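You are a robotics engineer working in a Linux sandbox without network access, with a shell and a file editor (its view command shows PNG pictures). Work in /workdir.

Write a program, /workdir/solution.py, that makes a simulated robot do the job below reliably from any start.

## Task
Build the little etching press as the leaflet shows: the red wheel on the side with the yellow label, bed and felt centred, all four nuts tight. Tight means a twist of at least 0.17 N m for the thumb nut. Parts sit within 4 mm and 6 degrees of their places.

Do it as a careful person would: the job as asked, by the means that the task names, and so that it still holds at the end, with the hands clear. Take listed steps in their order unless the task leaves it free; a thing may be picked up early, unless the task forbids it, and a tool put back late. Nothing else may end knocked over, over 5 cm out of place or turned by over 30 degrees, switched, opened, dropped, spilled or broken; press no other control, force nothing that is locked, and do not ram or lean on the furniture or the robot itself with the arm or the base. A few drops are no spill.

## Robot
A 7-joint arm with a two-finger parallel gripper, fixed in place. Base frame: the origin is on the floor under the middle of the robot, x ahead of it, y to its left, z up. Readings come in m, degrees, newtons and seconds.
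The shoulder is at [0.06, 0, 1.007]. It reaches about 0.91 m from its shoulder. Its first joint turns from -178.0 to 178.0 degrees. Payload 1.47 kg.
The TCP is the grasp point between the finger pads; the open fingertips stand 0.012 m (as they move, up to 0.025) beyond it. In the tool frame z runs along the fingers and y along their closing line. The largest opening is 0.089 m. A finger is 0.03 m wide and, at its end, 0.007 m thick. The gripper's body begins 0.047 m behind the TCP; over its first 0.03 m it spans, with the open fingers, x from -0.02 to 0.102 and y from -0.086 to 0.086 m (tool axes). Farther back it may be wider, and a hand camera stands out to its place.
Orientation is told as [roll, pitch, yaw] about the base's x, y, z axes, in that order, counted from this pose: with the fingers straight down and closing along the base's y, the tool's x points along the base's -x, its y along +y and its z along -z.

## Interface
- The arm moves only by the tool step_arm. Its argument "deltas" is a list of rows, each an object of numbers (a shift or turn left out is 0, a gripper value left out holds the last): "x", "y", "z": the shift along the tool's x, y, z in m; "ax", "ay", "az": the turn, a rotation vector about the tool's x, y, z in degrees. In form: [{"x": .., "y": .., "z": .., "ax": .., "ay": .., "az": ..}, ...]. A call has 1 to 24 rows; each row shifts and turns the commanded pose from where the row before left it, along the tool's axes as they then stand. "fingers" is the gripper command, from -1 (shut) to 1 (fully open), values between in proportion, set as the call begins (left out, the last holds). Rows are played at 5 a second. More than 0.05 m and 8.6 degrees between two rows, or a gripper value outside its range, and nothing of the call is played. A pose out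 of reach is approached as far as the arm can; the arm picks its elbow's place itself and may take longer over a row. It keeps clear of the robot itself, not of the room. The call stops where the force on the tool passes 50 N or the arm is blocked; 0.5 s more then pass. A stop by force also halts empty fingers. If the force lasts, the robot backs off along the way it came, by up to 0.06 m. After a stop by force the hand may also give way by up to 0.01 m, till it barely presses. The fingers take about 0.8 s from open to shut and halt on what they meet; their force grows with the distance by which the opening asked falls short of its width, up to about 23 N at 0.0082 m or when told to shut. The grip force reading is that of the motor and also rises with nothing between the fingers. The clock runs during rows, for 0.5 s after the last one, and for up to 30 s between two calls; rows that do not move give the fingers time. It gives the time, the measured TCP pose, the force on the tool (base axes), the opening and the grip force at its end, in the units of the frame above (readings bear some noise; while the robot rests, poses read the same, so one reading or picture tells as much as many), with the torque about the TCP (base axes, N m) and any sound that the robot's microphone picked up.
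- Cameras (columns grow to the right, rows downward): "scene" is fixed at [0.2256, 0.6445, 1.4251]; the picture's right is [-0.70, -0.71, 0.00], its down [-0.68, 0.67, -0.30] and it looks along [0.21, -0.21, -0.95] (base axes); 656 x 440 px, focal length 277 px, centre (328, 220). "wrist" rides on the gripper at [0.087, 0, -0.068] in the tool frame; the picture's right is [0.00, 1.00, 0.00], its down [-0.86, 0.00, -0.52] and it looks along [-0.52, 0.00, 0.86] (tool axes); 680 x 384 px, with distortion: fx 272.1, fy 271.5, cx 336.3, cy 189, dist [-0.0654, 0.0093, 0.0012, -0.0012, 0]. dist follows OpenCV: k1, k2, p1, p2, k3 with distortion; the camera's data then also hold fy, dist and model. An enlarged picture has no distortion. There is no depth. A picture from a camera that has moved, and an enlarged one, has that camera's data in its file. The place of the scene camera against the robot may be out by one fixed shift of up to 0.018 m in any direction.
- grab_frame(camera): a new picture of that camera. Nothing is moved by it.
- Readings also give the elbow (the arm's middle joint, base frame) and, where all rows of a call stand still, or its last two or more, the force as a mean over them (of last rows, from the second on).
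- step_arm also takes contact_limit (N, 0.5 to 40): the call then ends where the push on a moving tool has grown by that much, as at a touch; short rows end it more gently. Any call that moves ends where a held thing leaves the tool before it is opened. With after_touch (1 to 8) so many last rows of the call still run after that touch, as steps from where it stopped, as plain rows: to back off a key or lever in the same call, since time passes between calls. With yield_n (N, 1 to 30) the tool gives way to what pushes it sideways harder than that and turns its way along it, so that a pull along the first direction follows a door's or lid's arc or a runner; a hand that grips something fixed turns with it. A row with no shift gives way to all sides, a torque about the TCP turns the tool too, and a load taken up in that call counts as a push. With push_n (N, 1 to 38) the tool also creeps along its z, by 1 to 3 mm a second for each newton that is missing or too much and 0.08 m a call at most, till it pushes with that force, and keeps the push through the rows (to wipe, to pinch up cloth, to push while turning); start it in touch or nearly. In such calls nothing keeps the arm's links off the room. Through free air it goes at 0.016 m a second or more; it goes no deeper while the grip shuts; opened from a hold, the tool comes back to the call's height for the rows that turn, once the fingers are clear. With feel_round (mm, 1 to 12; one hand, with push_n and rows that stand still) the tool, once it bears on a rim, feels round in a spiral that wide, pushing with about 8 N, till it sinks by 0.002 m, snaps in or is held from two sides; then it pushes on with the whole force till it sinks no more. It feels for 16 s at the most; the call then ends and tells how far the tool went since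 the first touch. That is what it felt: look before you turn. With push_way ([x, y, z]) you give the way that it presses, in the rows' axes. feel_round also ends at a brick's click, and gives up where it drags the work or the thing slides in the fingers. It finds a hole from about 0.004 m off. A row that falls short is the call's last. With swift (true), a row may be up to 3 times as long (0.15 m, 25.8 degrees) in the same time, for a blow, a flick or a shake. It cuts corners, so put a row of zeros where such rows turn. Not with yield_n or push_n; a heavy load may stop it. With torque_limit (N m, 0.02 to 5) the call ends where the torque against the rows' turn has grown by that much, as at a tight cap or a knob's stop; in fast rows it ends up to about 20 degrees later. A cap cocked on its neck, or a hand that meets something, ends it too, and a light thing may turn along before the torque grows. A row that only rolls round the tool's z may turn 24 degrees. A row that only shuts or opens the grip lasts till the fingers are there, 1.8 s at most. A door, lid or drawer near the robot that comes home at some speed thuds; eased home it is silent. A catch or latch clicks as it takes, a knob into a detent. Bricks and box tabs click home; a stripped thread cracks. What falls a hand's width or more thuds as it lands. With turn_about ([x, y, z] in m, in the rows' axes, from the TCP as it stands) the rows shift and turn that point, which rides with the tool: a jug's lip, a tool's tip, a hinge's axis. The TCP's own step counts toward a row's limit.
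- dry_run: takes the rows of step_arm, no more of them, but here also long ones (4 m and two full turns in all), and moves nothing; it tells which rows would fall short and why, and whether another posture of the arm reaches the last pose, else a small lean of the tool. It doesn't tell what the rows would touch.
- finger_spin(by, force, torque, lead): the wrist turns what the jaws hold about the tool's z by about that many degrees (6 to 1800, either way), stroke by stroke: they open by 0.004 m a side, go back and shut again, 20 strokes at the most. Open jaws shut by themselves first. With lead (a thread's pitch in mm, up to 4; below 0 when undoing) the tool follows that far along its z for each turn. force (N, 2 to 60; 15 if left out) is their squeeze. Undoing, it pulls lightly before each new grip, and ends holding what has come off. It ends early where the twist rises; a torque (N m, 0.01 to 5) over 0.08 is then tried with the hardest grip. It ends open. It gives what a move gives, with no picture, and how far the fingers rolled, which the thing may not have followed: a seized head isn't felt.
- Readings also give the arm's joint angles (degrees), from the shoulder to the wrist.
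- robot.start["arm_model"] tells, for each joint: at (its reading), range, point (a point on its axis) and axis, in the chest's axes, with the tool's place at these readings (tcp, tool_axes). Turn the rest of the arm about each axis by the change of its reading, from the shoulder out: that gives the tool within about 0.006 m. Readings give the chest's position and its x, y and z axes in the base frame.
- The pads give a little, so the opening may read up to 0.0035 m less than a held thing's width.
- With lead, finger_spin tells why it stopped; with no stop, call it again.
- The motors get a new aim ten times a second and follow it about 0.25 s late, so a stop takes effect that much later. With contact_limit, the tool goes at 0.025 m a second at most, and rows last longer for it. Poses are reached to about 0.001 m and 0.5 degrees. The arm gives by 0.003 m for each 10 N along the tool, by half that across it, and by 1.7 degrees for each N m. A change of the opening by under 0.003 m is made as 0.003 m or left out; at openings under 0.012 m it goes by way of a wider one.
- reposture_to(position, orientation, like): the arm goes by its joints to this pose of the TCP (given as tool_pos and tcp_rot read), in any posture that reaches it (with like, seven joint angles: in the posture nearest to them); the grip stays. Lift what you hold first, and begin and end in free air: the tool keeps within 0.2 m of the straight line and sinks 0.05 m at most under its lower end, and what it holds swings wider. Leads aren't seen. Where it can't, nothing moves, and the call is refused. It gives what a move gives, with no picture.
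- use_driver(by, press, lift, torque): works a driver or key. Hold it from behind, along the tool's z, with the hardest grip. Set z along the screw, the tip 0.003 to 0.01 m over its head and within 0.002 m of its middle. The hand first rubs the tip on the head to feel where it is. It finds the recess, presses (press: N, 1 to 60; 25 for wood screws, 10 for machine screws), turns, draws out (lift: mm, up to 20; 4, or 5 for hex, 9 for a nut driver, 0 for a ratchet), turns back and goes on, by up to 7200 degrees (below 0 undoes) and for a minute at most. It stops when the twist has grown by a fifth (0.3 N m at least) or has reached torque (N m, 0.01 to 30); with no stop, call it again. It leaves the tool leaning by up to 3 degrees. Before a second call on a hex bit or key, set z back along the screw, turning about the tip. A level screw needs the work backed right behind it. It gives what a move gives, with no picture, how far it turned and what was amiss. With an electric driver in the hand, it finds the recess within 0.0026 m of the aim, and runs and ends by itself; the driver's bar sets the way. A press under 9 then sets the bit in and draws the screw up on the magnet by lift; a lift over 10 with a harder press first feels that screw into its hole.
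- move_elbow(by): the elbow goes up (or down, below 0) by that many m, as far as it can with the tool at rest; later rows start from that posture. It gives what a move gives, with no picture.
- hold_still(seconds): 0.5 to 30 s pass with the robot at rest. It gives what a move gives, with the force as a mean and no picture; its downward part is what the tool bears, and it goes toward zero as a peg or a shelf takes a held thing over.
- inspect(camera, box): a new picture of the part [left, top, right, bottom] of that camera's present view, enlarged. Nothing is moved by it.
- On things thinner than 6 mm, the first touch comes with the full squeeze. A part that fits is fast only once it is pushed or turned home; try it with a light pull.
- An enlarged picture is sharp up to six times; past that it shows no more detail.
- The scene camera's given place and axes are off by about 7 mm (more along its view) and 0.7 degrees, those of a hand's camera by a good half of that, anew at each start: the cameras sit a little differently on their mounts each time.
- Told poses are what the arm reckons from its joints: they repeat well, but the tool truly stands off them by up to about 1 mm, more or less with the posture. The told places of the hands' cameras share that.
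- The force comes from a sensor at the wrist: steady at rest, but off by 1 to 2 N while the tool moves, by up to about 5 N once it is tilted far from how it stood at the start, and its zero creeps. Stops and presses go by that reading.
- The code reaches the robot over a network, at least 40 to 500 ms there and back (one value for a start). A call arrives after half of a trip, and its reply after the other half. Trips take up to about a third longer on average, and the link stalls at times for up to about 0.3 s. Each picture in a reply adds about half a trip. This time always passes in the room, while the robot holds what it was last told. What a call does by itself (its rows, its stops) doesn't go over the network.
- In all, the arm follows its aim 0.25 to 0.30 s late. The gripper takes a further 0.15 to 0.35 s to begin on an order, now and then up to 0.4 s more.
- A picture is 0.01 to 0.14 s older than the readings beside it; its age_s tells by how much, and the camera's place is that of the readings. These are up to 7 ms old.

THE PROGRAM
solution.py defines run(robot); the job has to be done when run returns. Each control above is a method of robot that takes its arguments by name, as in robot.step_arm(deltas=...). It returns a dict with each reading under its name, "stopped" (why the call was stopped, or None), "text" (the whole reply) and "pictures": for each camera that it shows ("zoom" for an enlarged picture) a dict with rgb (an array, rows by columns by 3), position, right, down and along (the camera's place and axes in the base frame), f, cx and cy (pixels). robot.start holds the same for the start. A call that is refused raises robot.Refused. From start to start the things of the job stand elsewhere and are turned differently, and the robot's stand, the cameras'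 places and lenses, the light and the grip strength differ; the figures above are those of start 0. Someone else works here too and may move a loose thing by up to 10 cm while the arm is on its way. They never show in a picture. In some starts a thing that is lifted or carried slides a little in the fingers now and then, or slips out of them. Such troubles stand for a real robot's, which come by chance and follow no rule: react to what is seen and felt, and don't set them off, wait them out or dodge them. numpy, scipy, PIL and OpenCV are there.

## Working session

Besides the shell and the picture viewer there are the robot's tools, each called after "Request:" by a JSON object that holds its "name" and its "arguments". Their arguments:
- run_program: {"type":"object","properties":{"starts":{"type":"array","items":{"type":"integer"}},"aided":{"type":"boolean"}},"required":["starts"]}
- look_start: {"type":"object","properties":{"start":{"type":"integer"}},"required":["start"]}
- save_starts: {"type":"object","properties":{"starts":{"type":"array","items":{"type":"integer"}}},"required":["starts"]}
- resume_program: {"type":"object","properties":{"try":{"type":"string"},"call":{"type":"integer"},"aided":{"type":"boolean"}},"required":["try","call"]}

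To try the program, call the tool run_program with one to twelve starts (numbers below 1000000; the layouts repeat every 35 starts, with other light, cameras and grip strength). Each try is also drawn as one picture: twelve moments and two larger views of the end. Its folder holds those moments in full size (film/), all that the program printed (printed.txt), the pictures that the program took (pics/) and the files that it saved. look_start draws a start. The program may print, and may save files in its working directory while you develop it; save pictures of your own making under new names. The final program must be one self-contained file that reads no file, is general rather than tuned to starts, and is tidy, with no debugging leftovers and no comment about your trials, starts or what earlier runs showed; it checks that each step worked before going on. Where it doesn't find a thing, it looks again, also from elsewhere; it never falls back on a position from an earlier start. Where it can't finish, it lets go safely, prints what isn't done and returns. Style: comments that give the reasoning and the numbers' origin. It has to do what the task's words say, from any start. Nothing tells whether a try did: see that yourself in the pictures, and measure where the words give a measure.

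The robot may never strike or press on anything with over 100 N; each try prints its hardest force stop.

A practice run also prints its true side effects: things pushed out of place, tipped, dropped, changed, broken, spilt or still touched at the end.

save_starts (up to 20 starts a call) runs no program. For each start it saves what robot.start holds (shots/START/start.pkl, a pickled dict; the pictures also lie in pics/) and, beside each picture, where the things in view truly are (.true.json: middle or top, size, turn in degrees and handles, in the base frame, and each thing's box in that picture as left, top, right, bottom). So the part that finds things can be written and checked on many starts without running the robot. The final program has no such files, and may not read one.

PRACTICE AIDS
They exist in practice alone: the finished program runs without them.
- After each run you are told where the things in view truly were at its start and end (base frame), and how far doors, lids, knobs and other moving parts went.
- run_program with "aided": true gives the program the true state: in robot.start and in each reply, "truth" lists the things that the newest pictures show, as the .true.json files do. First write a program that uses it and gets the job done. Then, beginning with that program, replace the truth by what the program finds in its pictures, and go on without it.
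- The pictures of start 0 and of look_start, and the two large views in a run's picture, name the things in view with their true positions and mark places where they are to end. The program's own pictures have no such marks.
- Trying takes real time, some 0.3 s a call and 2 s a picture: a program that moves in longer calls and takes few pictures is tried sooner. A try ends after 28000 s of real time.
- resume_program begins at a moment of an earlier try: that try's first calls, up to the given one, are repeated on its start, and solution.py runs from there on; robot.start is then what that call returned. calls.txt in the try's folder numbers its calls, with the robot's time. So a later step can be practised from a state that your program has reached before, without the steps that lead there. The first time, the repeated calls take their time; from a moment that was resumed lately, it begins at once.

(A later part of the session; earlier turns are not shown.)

View /workdir/m.png

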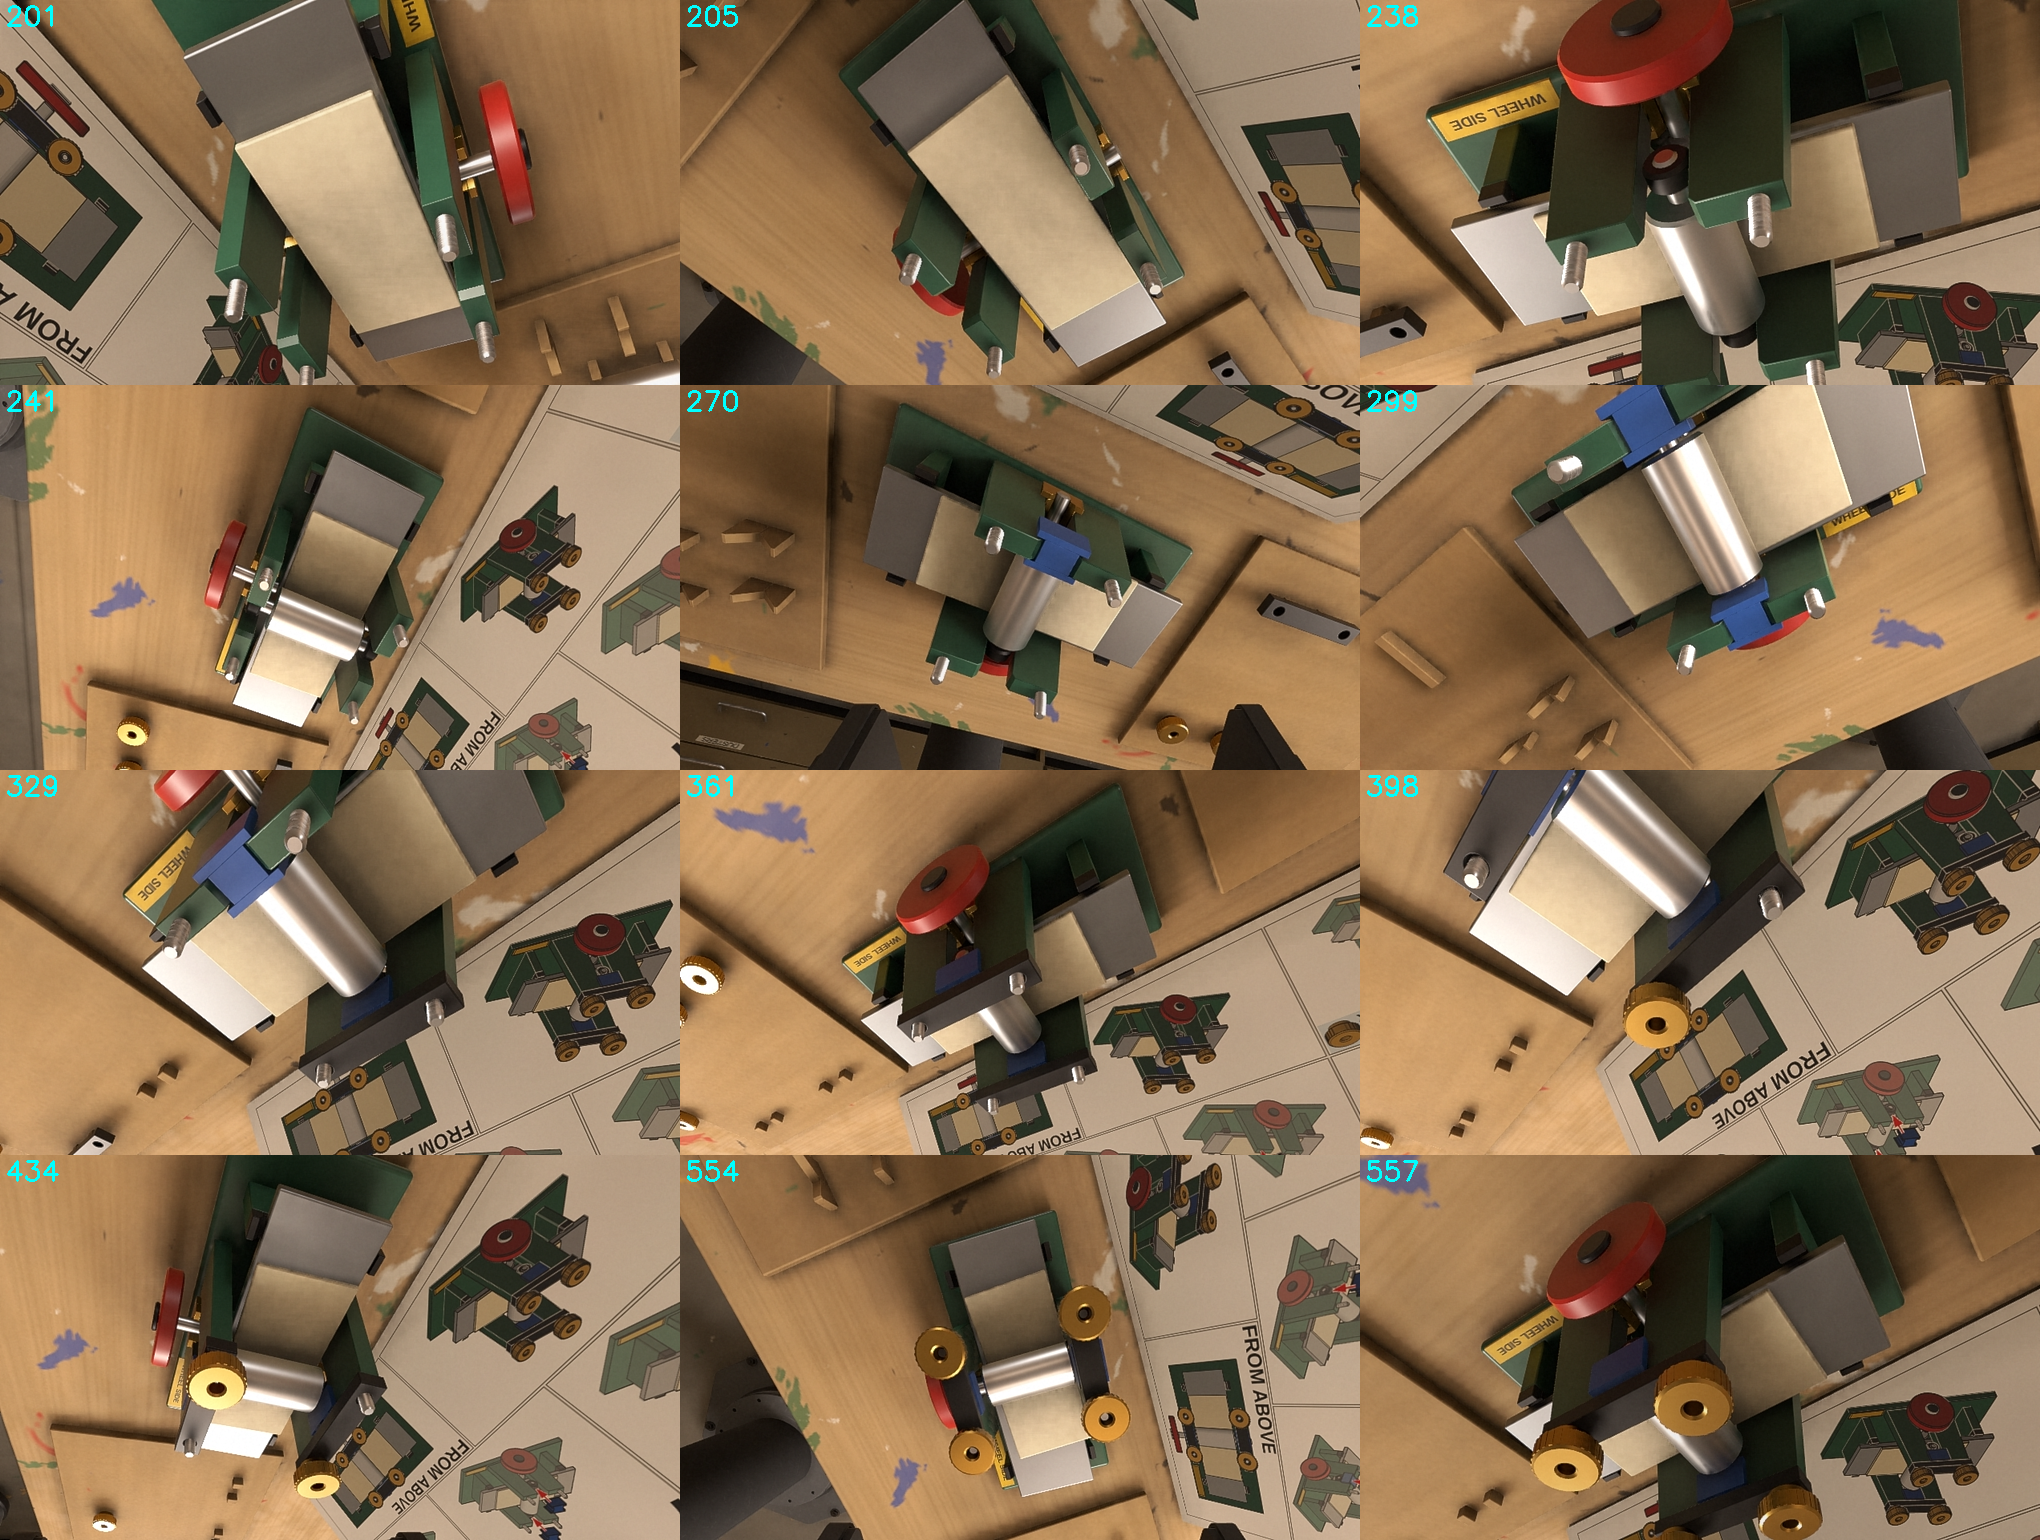

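```bash
cd /workdir && ls && wc -l dev/[a-l]_*.py && cat dev/i_fit.py
```

```text
__pycache__
build.sh
dev
log.txt
m.png
m0.png
m1.png
m2.png
mont.py
pics
runs
shots
solution.py
start0
tab.py
   287 dev/a_geom.py
   290 dev/b_view.py
   130 dev/c_shapes.py
   237 dev/d_search.py
    46 dev/d_tcalib.py
   206 dev/e_arm.py
   214 dev/f_world.py
   307 dev/g_scout.py
   259 dev/h_plan.py
   380 dev/i_fit.py
  2356 total


# ---------------------------------------------------------------------------
# Taking, placing and screwing
# ---------------------------------------------------------------------------
TOUCH, FIRM = 3.5, 8  # N: above the 2 N by which a moving tool's reading errs; well under what the pads hold
THREAD, PITCH = 6, 1.0  # mm from where a nut meets its thread to where it sits; the pitch of M6


class Fitter:
    """Carries out Moves, by sight as far as it goes and then by touch."""

    def __init__(self, scout, planner):
        self.scout, self.planner = scout, planner
        self.pilot, self.arm, self.world = scout.pilot, scout.arm, scout.world

    def grip(self, part, move):
        """Shut the jaws on the part. It is looked at once more on the way, since it may have been moved."""
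        arm, world, shape = self.arm, self.world, part.shape
        arm.fingers(move.width + PLAY)
        self.pilot.travel(move.start @ move.grasp @ shift(z=-APPROACH))
        view, others = arm.picture_of(apply(move.start, shape.corners), 1.4), world.things(part)
        # One view leaves the height open, so that is kept as it was measured.
        T = fit(shape, move.start, [view], (2, 1.5, 1, 0.7, 0.5), others, stiffness([1, 1, 0.05, 0.02, 0.02, 1]))
        if len(shown_edges(shape, T, view, others)) > 30 and match(shape, T, [view], others) < 0.4 * part.score:
            raise Mishap(f"the {shape.name} has been moved", part.middle)
        tool = T @ move.grasp
        arm.play([tool @ shift(z=5 - APPROACH)], stride=10, settle=0)
        # Felt on a flat top gives the pads hardly a millimetre, so there they go on till they touch.
        beyond = 1.5 * (shape is FELT and world.room(hand(move.width), tool, 2, part) < 1.5)
        if arm.play([tool @ shift(z=-10)], stride=4, settle=0, contact_limit=TOUCH + 1):
            arm.play([tool @ shift(z=beyond)], stride=1.5, contact_limit=TOUCH)
        short = (inv(arm.tool) @ tool)[2, 3]
        if short > 2.5:
            world.blocked.append(tool)
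            raise Mishap(f"the fingers met something beside the {shape.name}", part.middle)
        if arm.stopped:  # the fingertips reach farther as they shut
            arm.play([arm.aim @ shift(z=fingertip(move.width + PLAY) - fingertip(move.width) - 0.4)], settle=0)
        arm.fingers(move.width - 9)
        if not -3.5 < arm.opening - move.width < 1.5:
            arm.fingers(max(arm.opening, move.width) + PLAY)
            raise Mishap(f"the jaws did not get the {shape.name}", part.middle)
        world.parts.remove(part)
        world.load, part.width = part, move.width
        part.pose = shift(z=(inv(arm.tool) @ tool)[2, 3]) @ inv(move.grasp)

    def lift(self):
        """Take the load straight up till it is clear of what is round it."""
        arm = self.arm
        if not arm.play([self.pilot.hover(shift(z=12) @ arm.aim, 6)], stride=4, contact_limit=15):
            self.pilot.check_load()
            raise Mishap(f"the {self.world.load.shape.name} is caught on something", arm.tool[:3, 3])

    def look_at_load(self, goal, sure):
        """See how the load now sits in the jaws; return the goal as the same picture shows it.

        From one side, a shift along the line of sight hardly shows. So unless there is
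        reason for doubt, the part is taken to have slid along the fingers, if at all.
        """
        arm, world, part = self.arm, self.world, self.world.load
        shape, frame = part.shape, world.frame
        corners = apply(arm.tool @ part.pose, box(*zip(shape.low - 6, shape.high + 6)))
        seated = np.abs(apply(inv(frame), goal[:3, 3])[:2]).max() < 45
        if seated:
            y = apply(inv(frame), goal[:3, 3])[1]
            corners = np.vstack([corners, apply(frame, box((-38, 38), (y - 10, y + 10), (80, STUD_Z)))])
        view = arm.picture_of(corners, 1.1)
        view.blockers = [(hand(part.width, False), view.tool)]
        others, expected = world.things(), view.tool @ part.pose

        def refined(T, across):
            prior = stiffness([across, 0.1, 2, 0.5, 4, 0.2], view.tool)
            T = fit(shape, T, [view], (1.5, 1, 0.7, 0.5, 0.4), others, prior)
            return match(shape, T, [view], others), T

        score, T = refined(expected, 0.15 if sure else 1)
        poses = scattered(shape, expected[None], 1500, 4, np.degrees(4 / shape.radius) + 3, PINCHED, view.tool)
        slid = refined(best_fit(shape, poses, [view], 1.5, others, ways=PINCHED, axes=view.tool)[1], 1)
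        if slid[0] > 1.15 * score + 0.03:
            score, T = slid
        part.pose, part.score = inv(view.tool) @ T, score
        if not seated:
            return goal
        others = world.things(world.fixtures[FRAME]) + [(shape, T)]
        seen = fit(FRAME, frame, [view], (1.5, 1, 0.7, 0.5), others, stiffness([0.5, 0.5, 0.02, 0.01, 0.01, 0.2]))
        if len(shown_edges(FRAME, seen, view, others)) > 100 and agreement(FRAME, seen, [view], others) < 0.15:
            raise Mishap("the frame has moved", frame[:3, 3])
        return seen @ inv(frame) @ goal

    def lower(self, tool, beyond):
        """Go straight down to that pose, or up to beyond mm past it. Returns by how many mm it fell short.

        After a touch the hand feels its way in small steps, giving way to what pushes
        it aside, so that a chamfer can lead the part in without force.
        """
        arm = self.arm
        arm.pause()
        force, moment, feeling = arm.force, arm.moment, 0
        for _ in range(40):
            left, push = arm.tool[2, 3] - tool[2, 3], arm.force - force
            if not feeling:
                if arm.play([shift(z=tool[2, 3] - beyond - arm.aim[2, 3]) @ arm.aim], stride=1.5, contact_limit=TOUCH):
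                    break
                feeling = 3
            elif left < 0.7 or push[2] > FIRM:
                break
            else:
                # The arm gives by 0.15 mm for each N across the tool, and by 1.7 degrees for each N m.
                aside = np.clip(0.2 * push[:2], -0.7, 0.7) * (np.hypot(*push[:2]) > 0.8)
                twist = np.radians(np.clip(2.5 * (arm.moment - moment)[2], -0.5, 0.5))
                arm.play([nudged(arm.aim, np.r_[aside, -0.8, 0, 0, twist])], settle=3, contact_limit=2 * FIRM)
                feeling = 3 if (arm.force - force)[2] > 1.5 else feeling - 1
            self.pilot.check_load()
        left, push = arm.tool[2, 3] - tool[2, 3], arm.force - force
        if push[2] > 3:  # ease off, so that nothing springs when the jaws open
            arm.play([shift(*0.15 * push[:2], 0.3 * (push[2] - 1.5)) @ arm.aim])
        return left

    def place(self, move, seat=None):
        """Bring the load to the move's goal, and lower it there. False if that did not work out."""
        arm, part = self.arm, self.world.load
        above = THREAD if seat and seat.shape is NUT else 0
        drop = (seat.drop if seat else 4) + 3  # more than was planned with, as the part may have slid a little
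        for attempt, aside in enumerate((0, 0, 1.2, -1.2)):
            self.pilot.travel(self.pilot.hover(shift(z=above) @ move.goal @ inv(part.pose), 5))
            goal = self.look_at_load(move.goal, attempt == 0)
            if part.score < FOUND:
                return False
            tool = shift(z=above) @ goal @ inv(part.pose)
            if above:
                # The wrist has to spin the nut about its own axis, so it must stand upright.
                if angle(tool[:3, 2], -Z) > 5 or np.abs(part.pose[:2, 3]).max() > 3:
                    return False
                tool = about(goal[:3, 3] + above * Z, aligning(tool[:3, 2], -Z)) @ tool
            cost, lift = self.planner.release(tool, part.width, None, drop) if not above else (0, 0)
            if np.isinf(cost + self.arm.strain(tool[None])[0]):
                return False
            tool = shift(*aside * unit(np.cross(tool[:3, 1], Z))[:2], lift) @ tool
            self.pilot.go([shift(z=max(0, arm.aim[2, 3] - tool[2, 3])) @ tool], 4)
            start = arm.aim
            if self.lower(tool, 0 if lift else 1.5) < (1.2 if above else 2.5):
                return True
            arm.play([shift(z=start[2, 3] - arm.aim[2, 3]) @ arm.aim], stride=4, contact_limit=15)
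            self.pilot.check_load()
        return False

    def let_go(self, rest=None):
        """Open the jaws and draw back. The part should then settle into the pose rest."""
        arm, world, part = self.arm, self.world, self.world.load
        part.pose = arm.tool @ part.pose if rest is None else rest
        world.parts.append(part)
        world.load = None
        arm.fingers(part.width + PLAY)
        self.pilot.withdraw()

    def unload(self, move):
        """Put the load down by touch, however it hangs in the jaws: at the move's goal, or where there is most room."""
        arm, world, part = self.arm, self.world, self.world.load
        if move:
            tools = np.array([move.goal @ move.grasp])
        else:
            spot = next(self.planner.free_spots(part, -np.inf)) + (fingertip(part.width) + 2) * Z
            upright = pose((aligning(arm.aim[:3, 2], -Z) @ arm.aim)[:3, :3], spot)
            tools = np.array([upright @ turn(Z, roll) for roll in (0, 60, -60, 120, -120, 180)])
        low, high = tools[0, 2, 3], world.bench + STUD_Z + 2 * part.shape.radius + 30
        arm.play([shift(z=max(0, high - arm.aim[2, 3])) @ arm.aim], stride=4, contact_limit=15)
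        self.scout.go_to_first(shift(z=high - low) @ tools)
        self.lower(shift(z=low - arm.aim[2, 3]) @ arm.aim, 1)
        self.let_go()
        world.parts.remove(part)

    def wind_back(self, goal):
        """Put the open jaws back over the nut's stud, since they creep as they work, and roll them back."""
        arm = self.arm
        tool = about(arm.tool[:3, 3], aligning(arm.tool[:3, 2], -Z)) @ arm.tool
        tool[:3, 3] = *goal[:2, 3], max(tool[2, 3], (goal @ inv(self.world.load.pose))[2, 3] + 1.5)
        rolls = np.linspace(0, WOUND_BACK - arm.joints[6], 4)
        arm.play([tool @ turn(Z, roll) for roll in rolls], stride=2, contact_limit=FIRM)

    def screw(self, seat, threaded):
        """Run the nut down its stud and tighten it.

        One turn lets the thread take; five more, which need two calls, bring the nut down.
        Weak pads slide at little over 0.2 N m, and that is not felt as a stop. So the twist
        asked for comes down toward the 0.17 that counts as tight, and a last short stroke
        adds what margin the pads allow.
        """
        arm, nut, goal = self.arm, self.world.load, self.world.frame @ seat.pose
        if threaded:
            arm.fingers(nut.width + PLAY)
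        else:
            arm.spin(by=360, force=15, torque=0.2, lead=PITCH)
        for force, twist in ((60 if threaded else 15, 0.2), (60, 0.2), (60, 0.185), (60, 0.175)):
            if not arm.stopped:
                self.wind_back(goal)
                arm.spin(by=1800, force=force, torque=twist, lead=PITCH)
        nut.tight = "rose to the torque asked for" in arm.stopped
        if nut.tight:
            arm.spin(by=30, force=60, torque=0.25, lead=PITCH)
        self.let_go(goal if nut.tight else shift(z=3) @ goal)


# ---------------------------------------------------------------------------
# The job
# ---------------------------------------------------------------------------
class Builder:
    def __init__(self, robot):
        self.arm, self.world = Arm(robot), World()
        self.pilot = Pilot(self.arm, self.world)
        self.scout, self.planner = Scout(self.pilot), Planner(self.arm, self.world)
        self.fitter = Fitter(self.scout, self.planner)
        self.tries, self.searches = collections.Counter(), 0
        self.doubt = False  # whether the bed or the felt may have been shifted since they were last seen
        self.faults = set()

    def open_seats(self):
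        return [seat for seat in SEATS if not any(part.seat is seat for part in self.world.parts)]

    def sits(self, part, seat, share):
        """Whether the part is in its place, using that share of the 4 mm and 6 degrees allowed."""
        distance, degrees = part.offset(self.world.frame @ seat.pose)
        return distance < 4 * share and degrees < 6 * share and (part.tight or part.shape is not NUT)

    def set_down(self):
        """Put the load down out of the way."""
        part = self.world.load
        move = self.planner.aside(part)
        if move and part.score >= FOUND and self.fitter.place(move):
            return self.fitter.let_go(levelled(part.shape, move.goal))
        self.doubt = True
        self.fitter.unload(move)
        raise Mishap(f"the {part.shape.name} had to be put down by touch")

    def take(self, part, move):
        self.fitter.grip(part, move)
        self.fitter.lift()

    def clear_away(self, part, depth=0):
        """Move the part to where it is easy to take; or first move what is in its way."""
        other = self.world.over(*part, part)
        if not other and (move := self.planner.aside(part)):
            self.take(part, move)
            if self.fitter.place(move):
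                self.fitter.let_go(levelled(part.shape, move.goal))
            else:
                self.set_down()
            return
        near = [other] if other else [p for p in self.world.loose(part) if clearance(*part, [p], 40) < 40]
        if not near or depth > (4 if other else 1):
            raise Mishap(f"no way was found to take the {part.shape.name}", part.middle)
        other = min(near, key=lambda p: clearance(*part, [p], 40) + 20 * p.tries)
        other.tries += 1
        self.scout.examine(other)
        self.clear_away(other, depth + 1)

    def advance(self, seat):
        """Do the next thing toward filling the seat."""
        world, scout = self.world, self.scout
        scout.seat, goal = seat, world.frame @ seat.pose
        parts = [part for part in world.loose() if part.shape is seat.shape]
        if not parts:
            self.searches += 1
            if self.searches % 3 == 0:  # what a poor view has refuted gets another chance
                scout.refuted.clear()
            raise Mishap(f"a {seat.shape.name} is missing", world.frame[:3, 3] if self.searches % 3 == 2 else None)
        part = min(parts, key=lambda p: (p.offset(goal)[0] > 12) * (1000 + 100 * p.tries) + p.offset(goal)[0])
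        scout.examine(part)
        # At first the part has to be well inside what is allowed, since the measure may be 1 mm off.
        if self.sits(part, seat, min(0.6 + 0.04 * part.tries, 0.9)):
            part.seat = seat
            self.doubt = seat.shape is ROLLER or seat is SEATS[-1]
            return
        part.tries += 1
        if part.tries % 5 == 0 and part.score < 1.5 * FOUND:
            scout.refute(part)
            raise Mishap(f"what was taken for the {part.shape.name} may be something else")
        goal = world.frame @ seat.pose
        if stray := world.over(seat.shape, goal, part):
            scout.examine(stray)
            return self.clear_away(stray)
        move = None if world.over(*part, part) else self.planner.to_seat(part, seat)
        if not move:
            if other := self.planner.hindrance(part, seat):
                other.tries += 1
                scout.examine(other)
            return self.clear_away(other or part)
        self.fitter.grip(part, move)
        x, y, z = apply(inv(goal), move.start[:3, 3])
        threaded = seat.shape is NUT and np.hypot(x, y) < 2 and z < THREAD + 1
        if not threaded:
            self.fitter.lift()
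            if not self.fitter.place(move, seat):
                self.set_down()
                raise Mishap(f"the {part.shape.name} would not go in", goal[:3, 3])
        if seat.shape is NUT:
            self.fitter.screw(seat, threaded)
        else:
            self.fitter.let_go(move.goal)

    def recheck(self):
        """Look whether the bed and the felt, which lie loose, are still centred.

        If one is not, it has to be done again, with all that lies on it.
        """
        seated = sorted((part for part in self.world.parts if part.seat), key=lambda part: SEATS.index(part.seat))
        slabs = [part for part in seated if part.shape in (BED, FELT)]
        if slabs:
            self.scout.follow_slabs(slabs)
        shifted = next((slab for slab in slabs if not self.sits(slab, slab.seat, 0.9)), None)
        if shifted and any(part.tight for part in seated):
            self.faults.add(f"centring the {shifted.shape.name}")
        elif shifted:
            for part in seated[seated.index(shifted):]:
                part.seat = None
        self.doubt = False

    def recover(self, mishap):
        """Free the hand, and look again where things went wrong, or everywhere."""
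        world, scout = self.world, self.scout
        with contextlib.suppress(Mishap):
            self.pilot.check_load()
        if world.load:
            self.arm.play([self.pilot.hover(self.arm.aim, 12)], stride=4, contact_limit=15)
        else:
            self.pilot.withdraw()
        if FITTINGS_BOARD not in world.fixtures:
            return scout.survey()
        if mishap.spot is None:
            scout.sweep()
        else:
            scout.update(scout.views_round(mishap.spot))
            self.doubt |= bool(np.linalg.norm((mishap.spot - world.frame[:3, 3])[:2]) < 140)
        if world.load:
            self.set_down()

    def build(self):
        """Fill the seats in their order, giving each up to 20 tries."""
        mishap = None
        while (seats := self.open_seats()) or self.doubt:
            seat = seats[0] if seats else None
            self.tries[seat] += 1
            if self.tries[seat] > 20:
                return
            try:
                if mishap:
                    self.recover(mishap)
                elif FITTINGS_BOARD not in self.world.fixtures:
                    self.scout.survey()
                mishap = None
                if self.doubt:
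                    self.recheck()
                if seats := self.open_seats():
                    self.advance(seats[0])
            except Exception as error:  # a sum that fails on an odd picture is a reason to look again, too
                mishap = error if isinstance(error, Mishap) else Mishap(repr(error))
                print(f"Looking again: {mishap}.")

    def finish(self):
        """Leave the hand empty and well clear."""
        arm, world = self.arm, self.world
        with contextlib.suppress(Mishap):
            if world.load:
                self.set_down()
        with contextlib.suppress(Mishap):
            if world.load:  # then it goes down on whatever lies under the hand
                self.fitter.lower(shift(z=world.bench - arm.aim[2, 3]) @ arm.aim, 0)
                self.fitter.let_go()
        with contextlib.suppress(Mishap):
            self.pilot.withdraw()
            arm.play([self.pilot.lifted(arm.aim, STUD_Z + 50)], stride=10, contact_limit=FIRM)


def run(robot):
    builder = Builder(robot)
    try:
        builder.build()
    finally:
        builder.finish()
    left = [f"fitting a {seat.shape.name}" for seat in builder.open_seats()] + sorted(builder.faults)
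    print("Not done: " + ", ".join(left) + "." if left else "The press is built.")
```

```bash
cd /workdir && cat runs/025_start27/printed.txt; cat runs/025_start26/printed.txt; cat dev/x_debug.py; cat dev/t28.py; cat dev/t44.py; cat dev/sv.py
```

```text
Looking again: the jaws did not get the thumb nut.
Not done: centring the felt.
Looking again: the bed would not go in.
Looking again: the yoke bar slipped from the jaws.
The press is built.


# ======================= DEBUG =======================
import pickle, time as _time, traceback, sys as _sys
LOG = open('log.txt', 'w')
np.set_printoptions(suppress=True, precision=2, linewidth=200)
_D = dict(t=0, truth={}, n=0, b=None, last=[])
def log(*a): print('%6.0f' % _D['t'], *a, file=LOG, flush=True)
_N = {DRIVE: 'drive roller', BED: 'press bed', FELT: 'felt pad', ROLLER: 'top roller', BEARING: 'brass bearing', BLOCK: 'pressure block', YOKE: 'yoke bar', NUT: 'thumb nut', FRAME: 'press frame'}
def vs_truth(shape, T):
    c = apply(T, shape.middle); L = [t for t in _D['last'] if t['name'] == _N.get(shape)]
    if not L: return ''
    t = min(L, key=lambda t: np.linalg.norm(1000 * np.array(t['centre']) - c))
    return 'err %s true tilt %s yaw %s' % ((c - 1000 * np.array(t['centre'])).round(1), t['tilt'], t['yaw'])
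def in_frame(T):
    w = _D['b'].world
    if FRAME not in w.fixtures: return ''
    L = inv(w.frame) @ T
    return 'F%s up%s yaw %.1f' % (L[:3, 3].round(1), L[:3, 2].round(2), heading(L[:3, 0]))
def snap(tag, views, items, sc=1):
    ims = []
    for v in views:
        im = np.ascontiguousarray(v.rgb[..., ::-1])
        for sh, T in items:
            for p in v.project(apply(T, sh.point[shown_edges(sh, T, v, [i for i in items if list(i)[1] is not T])])):
                cv2.circle(im, tuple(int(round(16 * x)) for x in p), 6, (255, 0, 255), -1, cv2.LINE_AA, 4)
        ims.append(im)
    _D['n'] += 1
    cv2.imwrite('o%03d_%s.jpg' % (_D['n'], tag.replace(' ', '')), np.vstack(ims) if ims[0].shape[1] > 1000 else np.hstack(ims), [1, 80])
    return _D['n']
def dump(tag, views, **more):
    w = _D['b'].world
    keep = lambda v: dict(rgb=cv2.imencode('.jpg', v.rgb, [1, 97])[1], told=v.told, f=v.f, centre=v.centre, tool=v.tool, opening=v.opening)
    with open('d%03d_%s.pkl' % (_D['n'], tag.replace(' ', '')), 'wb') as f:
        pickle.dump(dict(views=[keep(v) for v in views], mount=_D['b'].arm.mount, wood=_D['b'].arm.wood, bench=w.bench, top=w.top, truth=_D['last'],
                         things=[(t.shape.name, t.pose, SEATS.index(t.seat) if t.seat else None) for t in w.things()], **more), f)
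def wrapm(cls, name, before=None, after=None):
    old = getattr(cls, name)
    def new(self, *a, **k):
        if before: before(self, *a, **k)
        try: r = old(self, *a, **k)
        except Mishap as m:
            if not getattr(m, 'logged', 0):
                m.logged = 1; log('MISHAP in', name, ':', m)
                if name == 'go': a_ = _D['b'].arm; log('    joints', a_.joints, 'model', a_.solve(_D['goal'][None]), 'gap', np.round(gap(a_.tool, _D['goal']), 1), a_.tool[:3, 3])
                if _P: snap('mishap', _P[-2:], _D['b'].world.things()) if _P[-1].size[0] == _P[-2].size[0] else 0; dump('mishap', _P[-4:])
            raise
        except Exception as m:
            if not getattr(m, 'logged', 0): m.logged = 1; log('Error', traceback.format_exc())
            raise
        if after: after(self, r, *a, **k)
        return r
    setattr(cls, name, new)
_P = []
def _read(self, reply):
    _D['t'] = reply['t']
    _D['text'] = reply['text']
    for line in reply['text'].splitlines():
        if any(k in line.lower() for k in ('sound', 'heard', 'thud', 'crack', 'click')): log('   SOUND', line)
wrapm(Arm, 'read', before=_read)
def _pic(self, r, *a): _P.append(r); del _P[:-12]
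wrapm(Arm, 'picture', after=_pic)
def _play(self, r, poses, *a, **k):
    if not r or _D.get('v'): log('     play', k.get('stride'), self.stopped[:60], 'F', self.force, 'M', self.moment, in_frame(self.tool @ _D['b'].world.load.pose if _D['b'].world.load else self.tool))
wrapm(Arm, 'play', after=_play)
wrapm(Arm, 'spin', after=lambda s, r, **k: log('   spin', k['by'], k['torque'], s.stopped, in_frame(s.tool), s.joints, [l for l in _D['text'].splitlines() if 'roll' in l][:1]))
wrapm(Scout, 'follow_slabs', after=lambda s, r, slabs: ([log('  slab', p.shape.name, in_frame(p.pose), vs_truth(p.shape, p.pose)) for p in slabs], snap('slabs', _P[-4::2], slabs)))
wrapm(Scout, 'close_views')
wrapm(Arm, 'raise_elbow', before=lambda s: _D.update(j=s.joints), after=lambda s, r: s.joints is _D['j'] or log('   ELBOW joints ', _D['j'], s.joints, s.stopped))
_finish = Builder.finish
def _retest(self):
    if TEST_NUTS and not self.open_seats():
        for nut in [p for p in self.world.parts if p.shape is NUT]:
            seat = nut.seat; nut.seat = None
            self.scout.examine(nut); self.fitter.grip(nut, self.planner.to_seat(nut, seat))
            self.arm.spin(by=90, force=15, torque=0.17, lead=1.0); log(_D['text'])
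            self.fitter.let_go(self.world.frame @ seat.pose); nut.seat = seat
    _finish(self)
Builder.finish = _retest
TEST_NUTS = False
def _things(tag, views):
    w = _D['b'].world
    for t in w.things():
        if not t.seat and (tag == 'survey' or id(t) not in _D.get('ids', ())): log('   ', tag, t.shape.name, '%.2f' % t.score, t.middle.round(0), 'up', t.pose[:3, 2].round(2))
    _D['ids'] = {id(t): t for t in w.things()}
    log('    missing', [s.name for s in _N if s is not FRAME and w.missing(s) > 0], 'pic', snap(tag, views, w.things())); dump(tag, views)
wrapm(Scout, 'measure_frame', after=lambda s, r, T, wide: (log('frame', r, T[:3, 3], s.world.fixtures.get(FRAME) and (s.world.frame[:3, 3], heading(s.world.frame[:3, 0]), s.world.fixtures[FRAME].score), 'mount', s.arm.mount[:3, 3], rotvec(s.arm.mount), s.arm.wood), r and snap('frame', _P[-9::3], s.world.things())))
wrapm(Scout, 'find_leaflet')
wrapm(Scout, 'find_frame')
wrapm(Scout, 'find_boards', after=lambda s, r, views: _things('survey', views))
wrapm(Scout, 'update', after=lambda s, r, views: _things('update', views))
def _ex(s, r, part):
    V = [v for v in _P[-4:]]; V = V[::2] if (np.abs(apply(inv(s.world.frame), part.middle)[:2]) < (95, 50)).all() else V[2:]
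    log('  examine', part.shape.name, '%.2f' % part.score, 'moved', (part.middle - _D['was']).round(1), in_frame(part.pose), vs_truth(part.shape, part.pose), 'frame', (inv(_D['F']) @ s.world.frame)[:3, 3], '%.2f' % heading((inv(_D['F']) @ s.world.frame)[:3, 0]), 'pic', snap('ex_' + part.shape.name, V, [part]))
    dump('ex_' + part.shape.name, V, index=s.world.things().index(part))
wrapm(Scout, 'examine', before=lambda s, p: _D.update(was=p.middle, F=s.world.frame), after=_ex)
def _plan(s, m, part, goals, drop, *a):
    log('  plan', part.shape.name, len(goals), m and 'c%.1f w%d tip%s lean %s %d lift %d' % (m.cost, m.width, apply(m.grasp, [0, 0, fingertip(m.width)]).round(1), m.start is not None and round(angle((m.start @ m.grasp)[:3, 2], -Z)), angle((m.goal @ m.grasp)[:3, 2], -Z), m.lift))
wrapm(Planner, 'plan', after=_plan)
wrapm(Fitter, 'grip', after=lambda s, r, part, move: log('  grip', '%.1f' % s.arm.opening, 'off', (inv(move.start @ move.grasp) @ s.arm.tool)[:3, 3], 'F', s.arm.force, 'j', s.arm.joints))
wrapm(Fitter, 'lift')
wrapm(Pilot, 'check_load')
def _look(s, r, goal, sure):
    p = s.world.load; v = _P[-1]; T = v.tool @ p.pose
    log('  in hand', p.pose[:3, 3] - _D['H'][:3, 3], rotvec(p.pose @ inv(_D['H'])), '%.2f' % match(p.shape, T, [v], s.world.things()), vs_truth(p.shape, T), 'goal', (inv(goal) @ r)[:3, 3], 'pic', snap('hand_' + p.shape.name, [v], [(p.shape, T), (FRAME, r @ inv(goal) @ s.world.frame)]))
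    dump('hand_' + p.shape.name, [v], held=_D['H'], width=p.width, name=p.shape.name, goal=goal)
wrapm(Fitter, 'look_at_load', before=lambda s, *a: _D.update(H=s.world.load.pose), after=_look)
wrapm(Fitter, 'lower', before=lambda s, *a: _D.update(v=1), after=lambda s, r, *a: (_D.update(v=0), log('  lowered, left %.1f' % r)))
wrapm(Fitter, 'place', after=lambda s, r, *a: r or log('  PLACE FAILED'))
wrapm(Pilot, 'go', before=lambda s, poses, stride: _D.update(goal=poses[-1]))
wrapm(Builder, 'advance', before=lambda s, seat: (_D.update(v=0), log('== seat', SEATS.index(seat), seat.shape.name, s.tries[seat], 'cpu %.0f' % _time.process_time())))
class Abort(BaseException): pass
def _guard(s, seat):
    if s.tries[seat] > 11 or _D.get("fail", 0) > 5 or _D['t'] > 4200: raise Abort()
wrapm(Builder, 'advance', before=_guard)
wrapm(Fitter, 'place', after=lambda s, r, *a: r or _D.update(fail=_D.get('fail', 0) + 1))
wrapm(Builder, 'clear_away', before=lambda s, p, *a: log('  clear away', p.shape.name))
wrapm(Builder, 'set_down'); wrapm(Builder, 'recover'); wrapm(Builder, 'recheck'); wrapm(Scout, 'survey')
_init = Builder.__init__
def _binit(self, robot):
    _D['b'] = self; _init(self, robot)
Builder.__init__ = _binit
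class _Spy:
    def __init__(self, robot): self._r = robot
    def __getattr__(self, name):
        v = getattr(self._r, name)
        if name != 'inspect': return v
        def f(**k):
            r = v(**k); _D['last'] = r.get('truth') or []; return r
        return f
_run = run
def run(robot):
    try: _run(_Spy(robot))
    except Abort: log('ABORT')
    except BaseException:
        log(traceback.format_exc()); raise
    finally: log('END cpu %.0f' % _time.process_time(), 'MB', __import__('resource').getrusage(0).ru_maxrss // 1024)
import pickle,glob,sys,os,numpy as np
np.set_printoptions(suppress=True,precision=1)
def rel(T,n):
    F=T['press frame']; a=np.radians(F['yaw']); R=np.array([[np.cos(a),np.sin(a)],[-np.sin(a),np.cos(a)]])
    d=R@(1000*(np.array(T[n]['centre'])-F['centre'])[:2]); return '(%.1f %.1f %d°)'%(*d,(T[n]['yaw']-F['yaw']+90)%180-90)
for d in sorted(glob.glob(sys.argv[1])):
    fs=sorted(glob.glob(d+'/d*_ex_*.pkl')); Ts=[]
    for f in fs:
        T={t['name']:t for t in pickle.load(open(f,'rb'))['truth']}
        if all(n in T for n in ('press frame','felt pad','press bed','top roller')) and abs(T['top roller']['centre'][2]-.809)<.003 and np.hypot(*(np.array(T['top roller']['centre'])-T['press frame']['centre'])[:2])<.01: Ts.append((f,T))
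    if not Ts: continue
    y=[T for f,T in Ts if 'yoke' in f]
    pick=[Ts[0][1]]+y[-1:]+[Ts[-1][1]]
    print(os.path.basename(d),*[n[:4]+' '+' '.join(rel(T,n) for T in pick) for n in ('felt pad','press bed','top roller')],'frame',1000*(np.array(pick[-1]['press frame']['centre'])-pick[0]['press frame']['centre']),pick[-1]['press frame']['yaw']-pick[0]['press frame']['yaw'],sep=' | ')
# montage of the pictures taken by these calls
import sys,cv2,numpy as np,glob,os
d=sys.argv[1]; ims=[]
calls=[int(l.split()[0]) for l in open(d+'/calls.txt') if 'inspect' in l]
files=sorted(glob.glob(d+'/pics/*_zoom.png'),key=lambda p:int(os.path.basename(p).split('_')[0]))
for n in map(int,sys.argv[2:]):
    im=cv2.imread(files[calls.index(n)]); cv2.putText(im,str(n),(5,25),0,0.9,(255,255,0),2); ims.append(im)
while len(ims)%3: ims.append(ims[0]*0)
cv2.imwrite('/workdir/m.png',np.vstack([np.hstack(ims[k:k+3]) for k in range(0,len(ims),3)]))
import os; os.environ["OPENBLAS_NUM_THREADS"]="1"
import sys,pickle,json,glob,time
for _f in sorted(glob.glob('/workdir/dev/[a-l]_*.py')):
    if not os.path.basename(_f).startswith('m_'): exec(compile('import numpy as np\n' and open(_f).read(),_f,'exec'))
def overlay(view,items,sc=1,others=()):
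    im=np.ascontiguousarray(view.rgb[...,::-1]); im=cv2.resize(im,None,fx=sc,fy=sc,interpolation=cv2.INTER_CUBIC if sc>=1 else cv2.INTER_AREA)
    for sh,T in items:
        i=shown_edges(sh,T,view,others)
        for p in view.project(apply(T,sh.point[i])):
            cv2.circle(im,tuple(int(round(16*v)) for v in (p+.5)*sc-.5),10,(255,0,255),-1,cv2.LINE_AA,4)
    return im
def grid(ims,cols,out='/workdir/m.png'):
    ims=list(ims); h=max(i.shape[0] for i in ims); w=max(i.shape[1] for i in ims)
    ims=[np.pad(i,((0,h-i.shape[0]),(0,w-i.shape[1]),(0,0))) for i in ims]
    while len(ims)%cols: ims.append(ims[0]*0)
    cv2.imwrite(out,np.vstack([np.hstack(ims[k:k+cols]) for k in range(0,len(ims),cols)]))
def mk(e,mount,wood=None):
    v=View.__new__(View); v.rgb=cv2.imdecode(e['rgb'],1); v.told=e['told'].copy(); v.mount=mount; v.tool=e['tool']; v.f=e['f']; v.centre=e['centre']; v.size=np.array(v.rgb.shape[1::-1]); v._drawn={}; v.opening=e['opening']
    v.blockers=[(hand(round(v.opening),False),v.tool)]
    if wood is not None: v.wood=np.float32([wood_tone(v.rgb,wood)[0],*wood[1:]])
    return v
def survey(s):
    f=sorted(glob.glob(f'/workdir/runs/*_start{s}/survey.pkl'))[-1]
    D=pickle.load(open(f,'rb')); m=np.eye(4)
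    w=wood_tone(mk(D['over'][0],m).rgb,(4.8,.28,.42))
    return {k:(v if k=='truth' else [mk(e,m,w) for e in v]) for k,v in D.items()},m
NAMES={s.name:s for s in (FRAME,LEAFLET,ROLLER_BOARD,FITTINGS_BOARD,DRIVE,BED,FELT,ROLLER,BEARING,BLOCK,YOKE,NUT)}
def load(f):
    D=pickle.load(open(glob.glob(f)[0],'rb')); V=[mk(e,D['mount'],D['wood']) for e in D['views']]
    class R: start=pickle.load(open('/workdir/shots/0/start.pkl','rb'))
    b=Builder(R); w=b.world; w.bench=D['bench']; w.top=D['top']; L=[]
    for n,T,s in D['things']:
        t=Thing(NAMES[n],T,0.6); L.append(t)
        if NAMES[n] in (FRAME,LEAFLET,ROLLER_BOARD,FITTINGS_BOARD): w.fixtures[t.shape]=t
        else: t.seat=None if s is None else SEATS[s]; w.parts.append(t)
    D['list']=L
    return D,V,b
```

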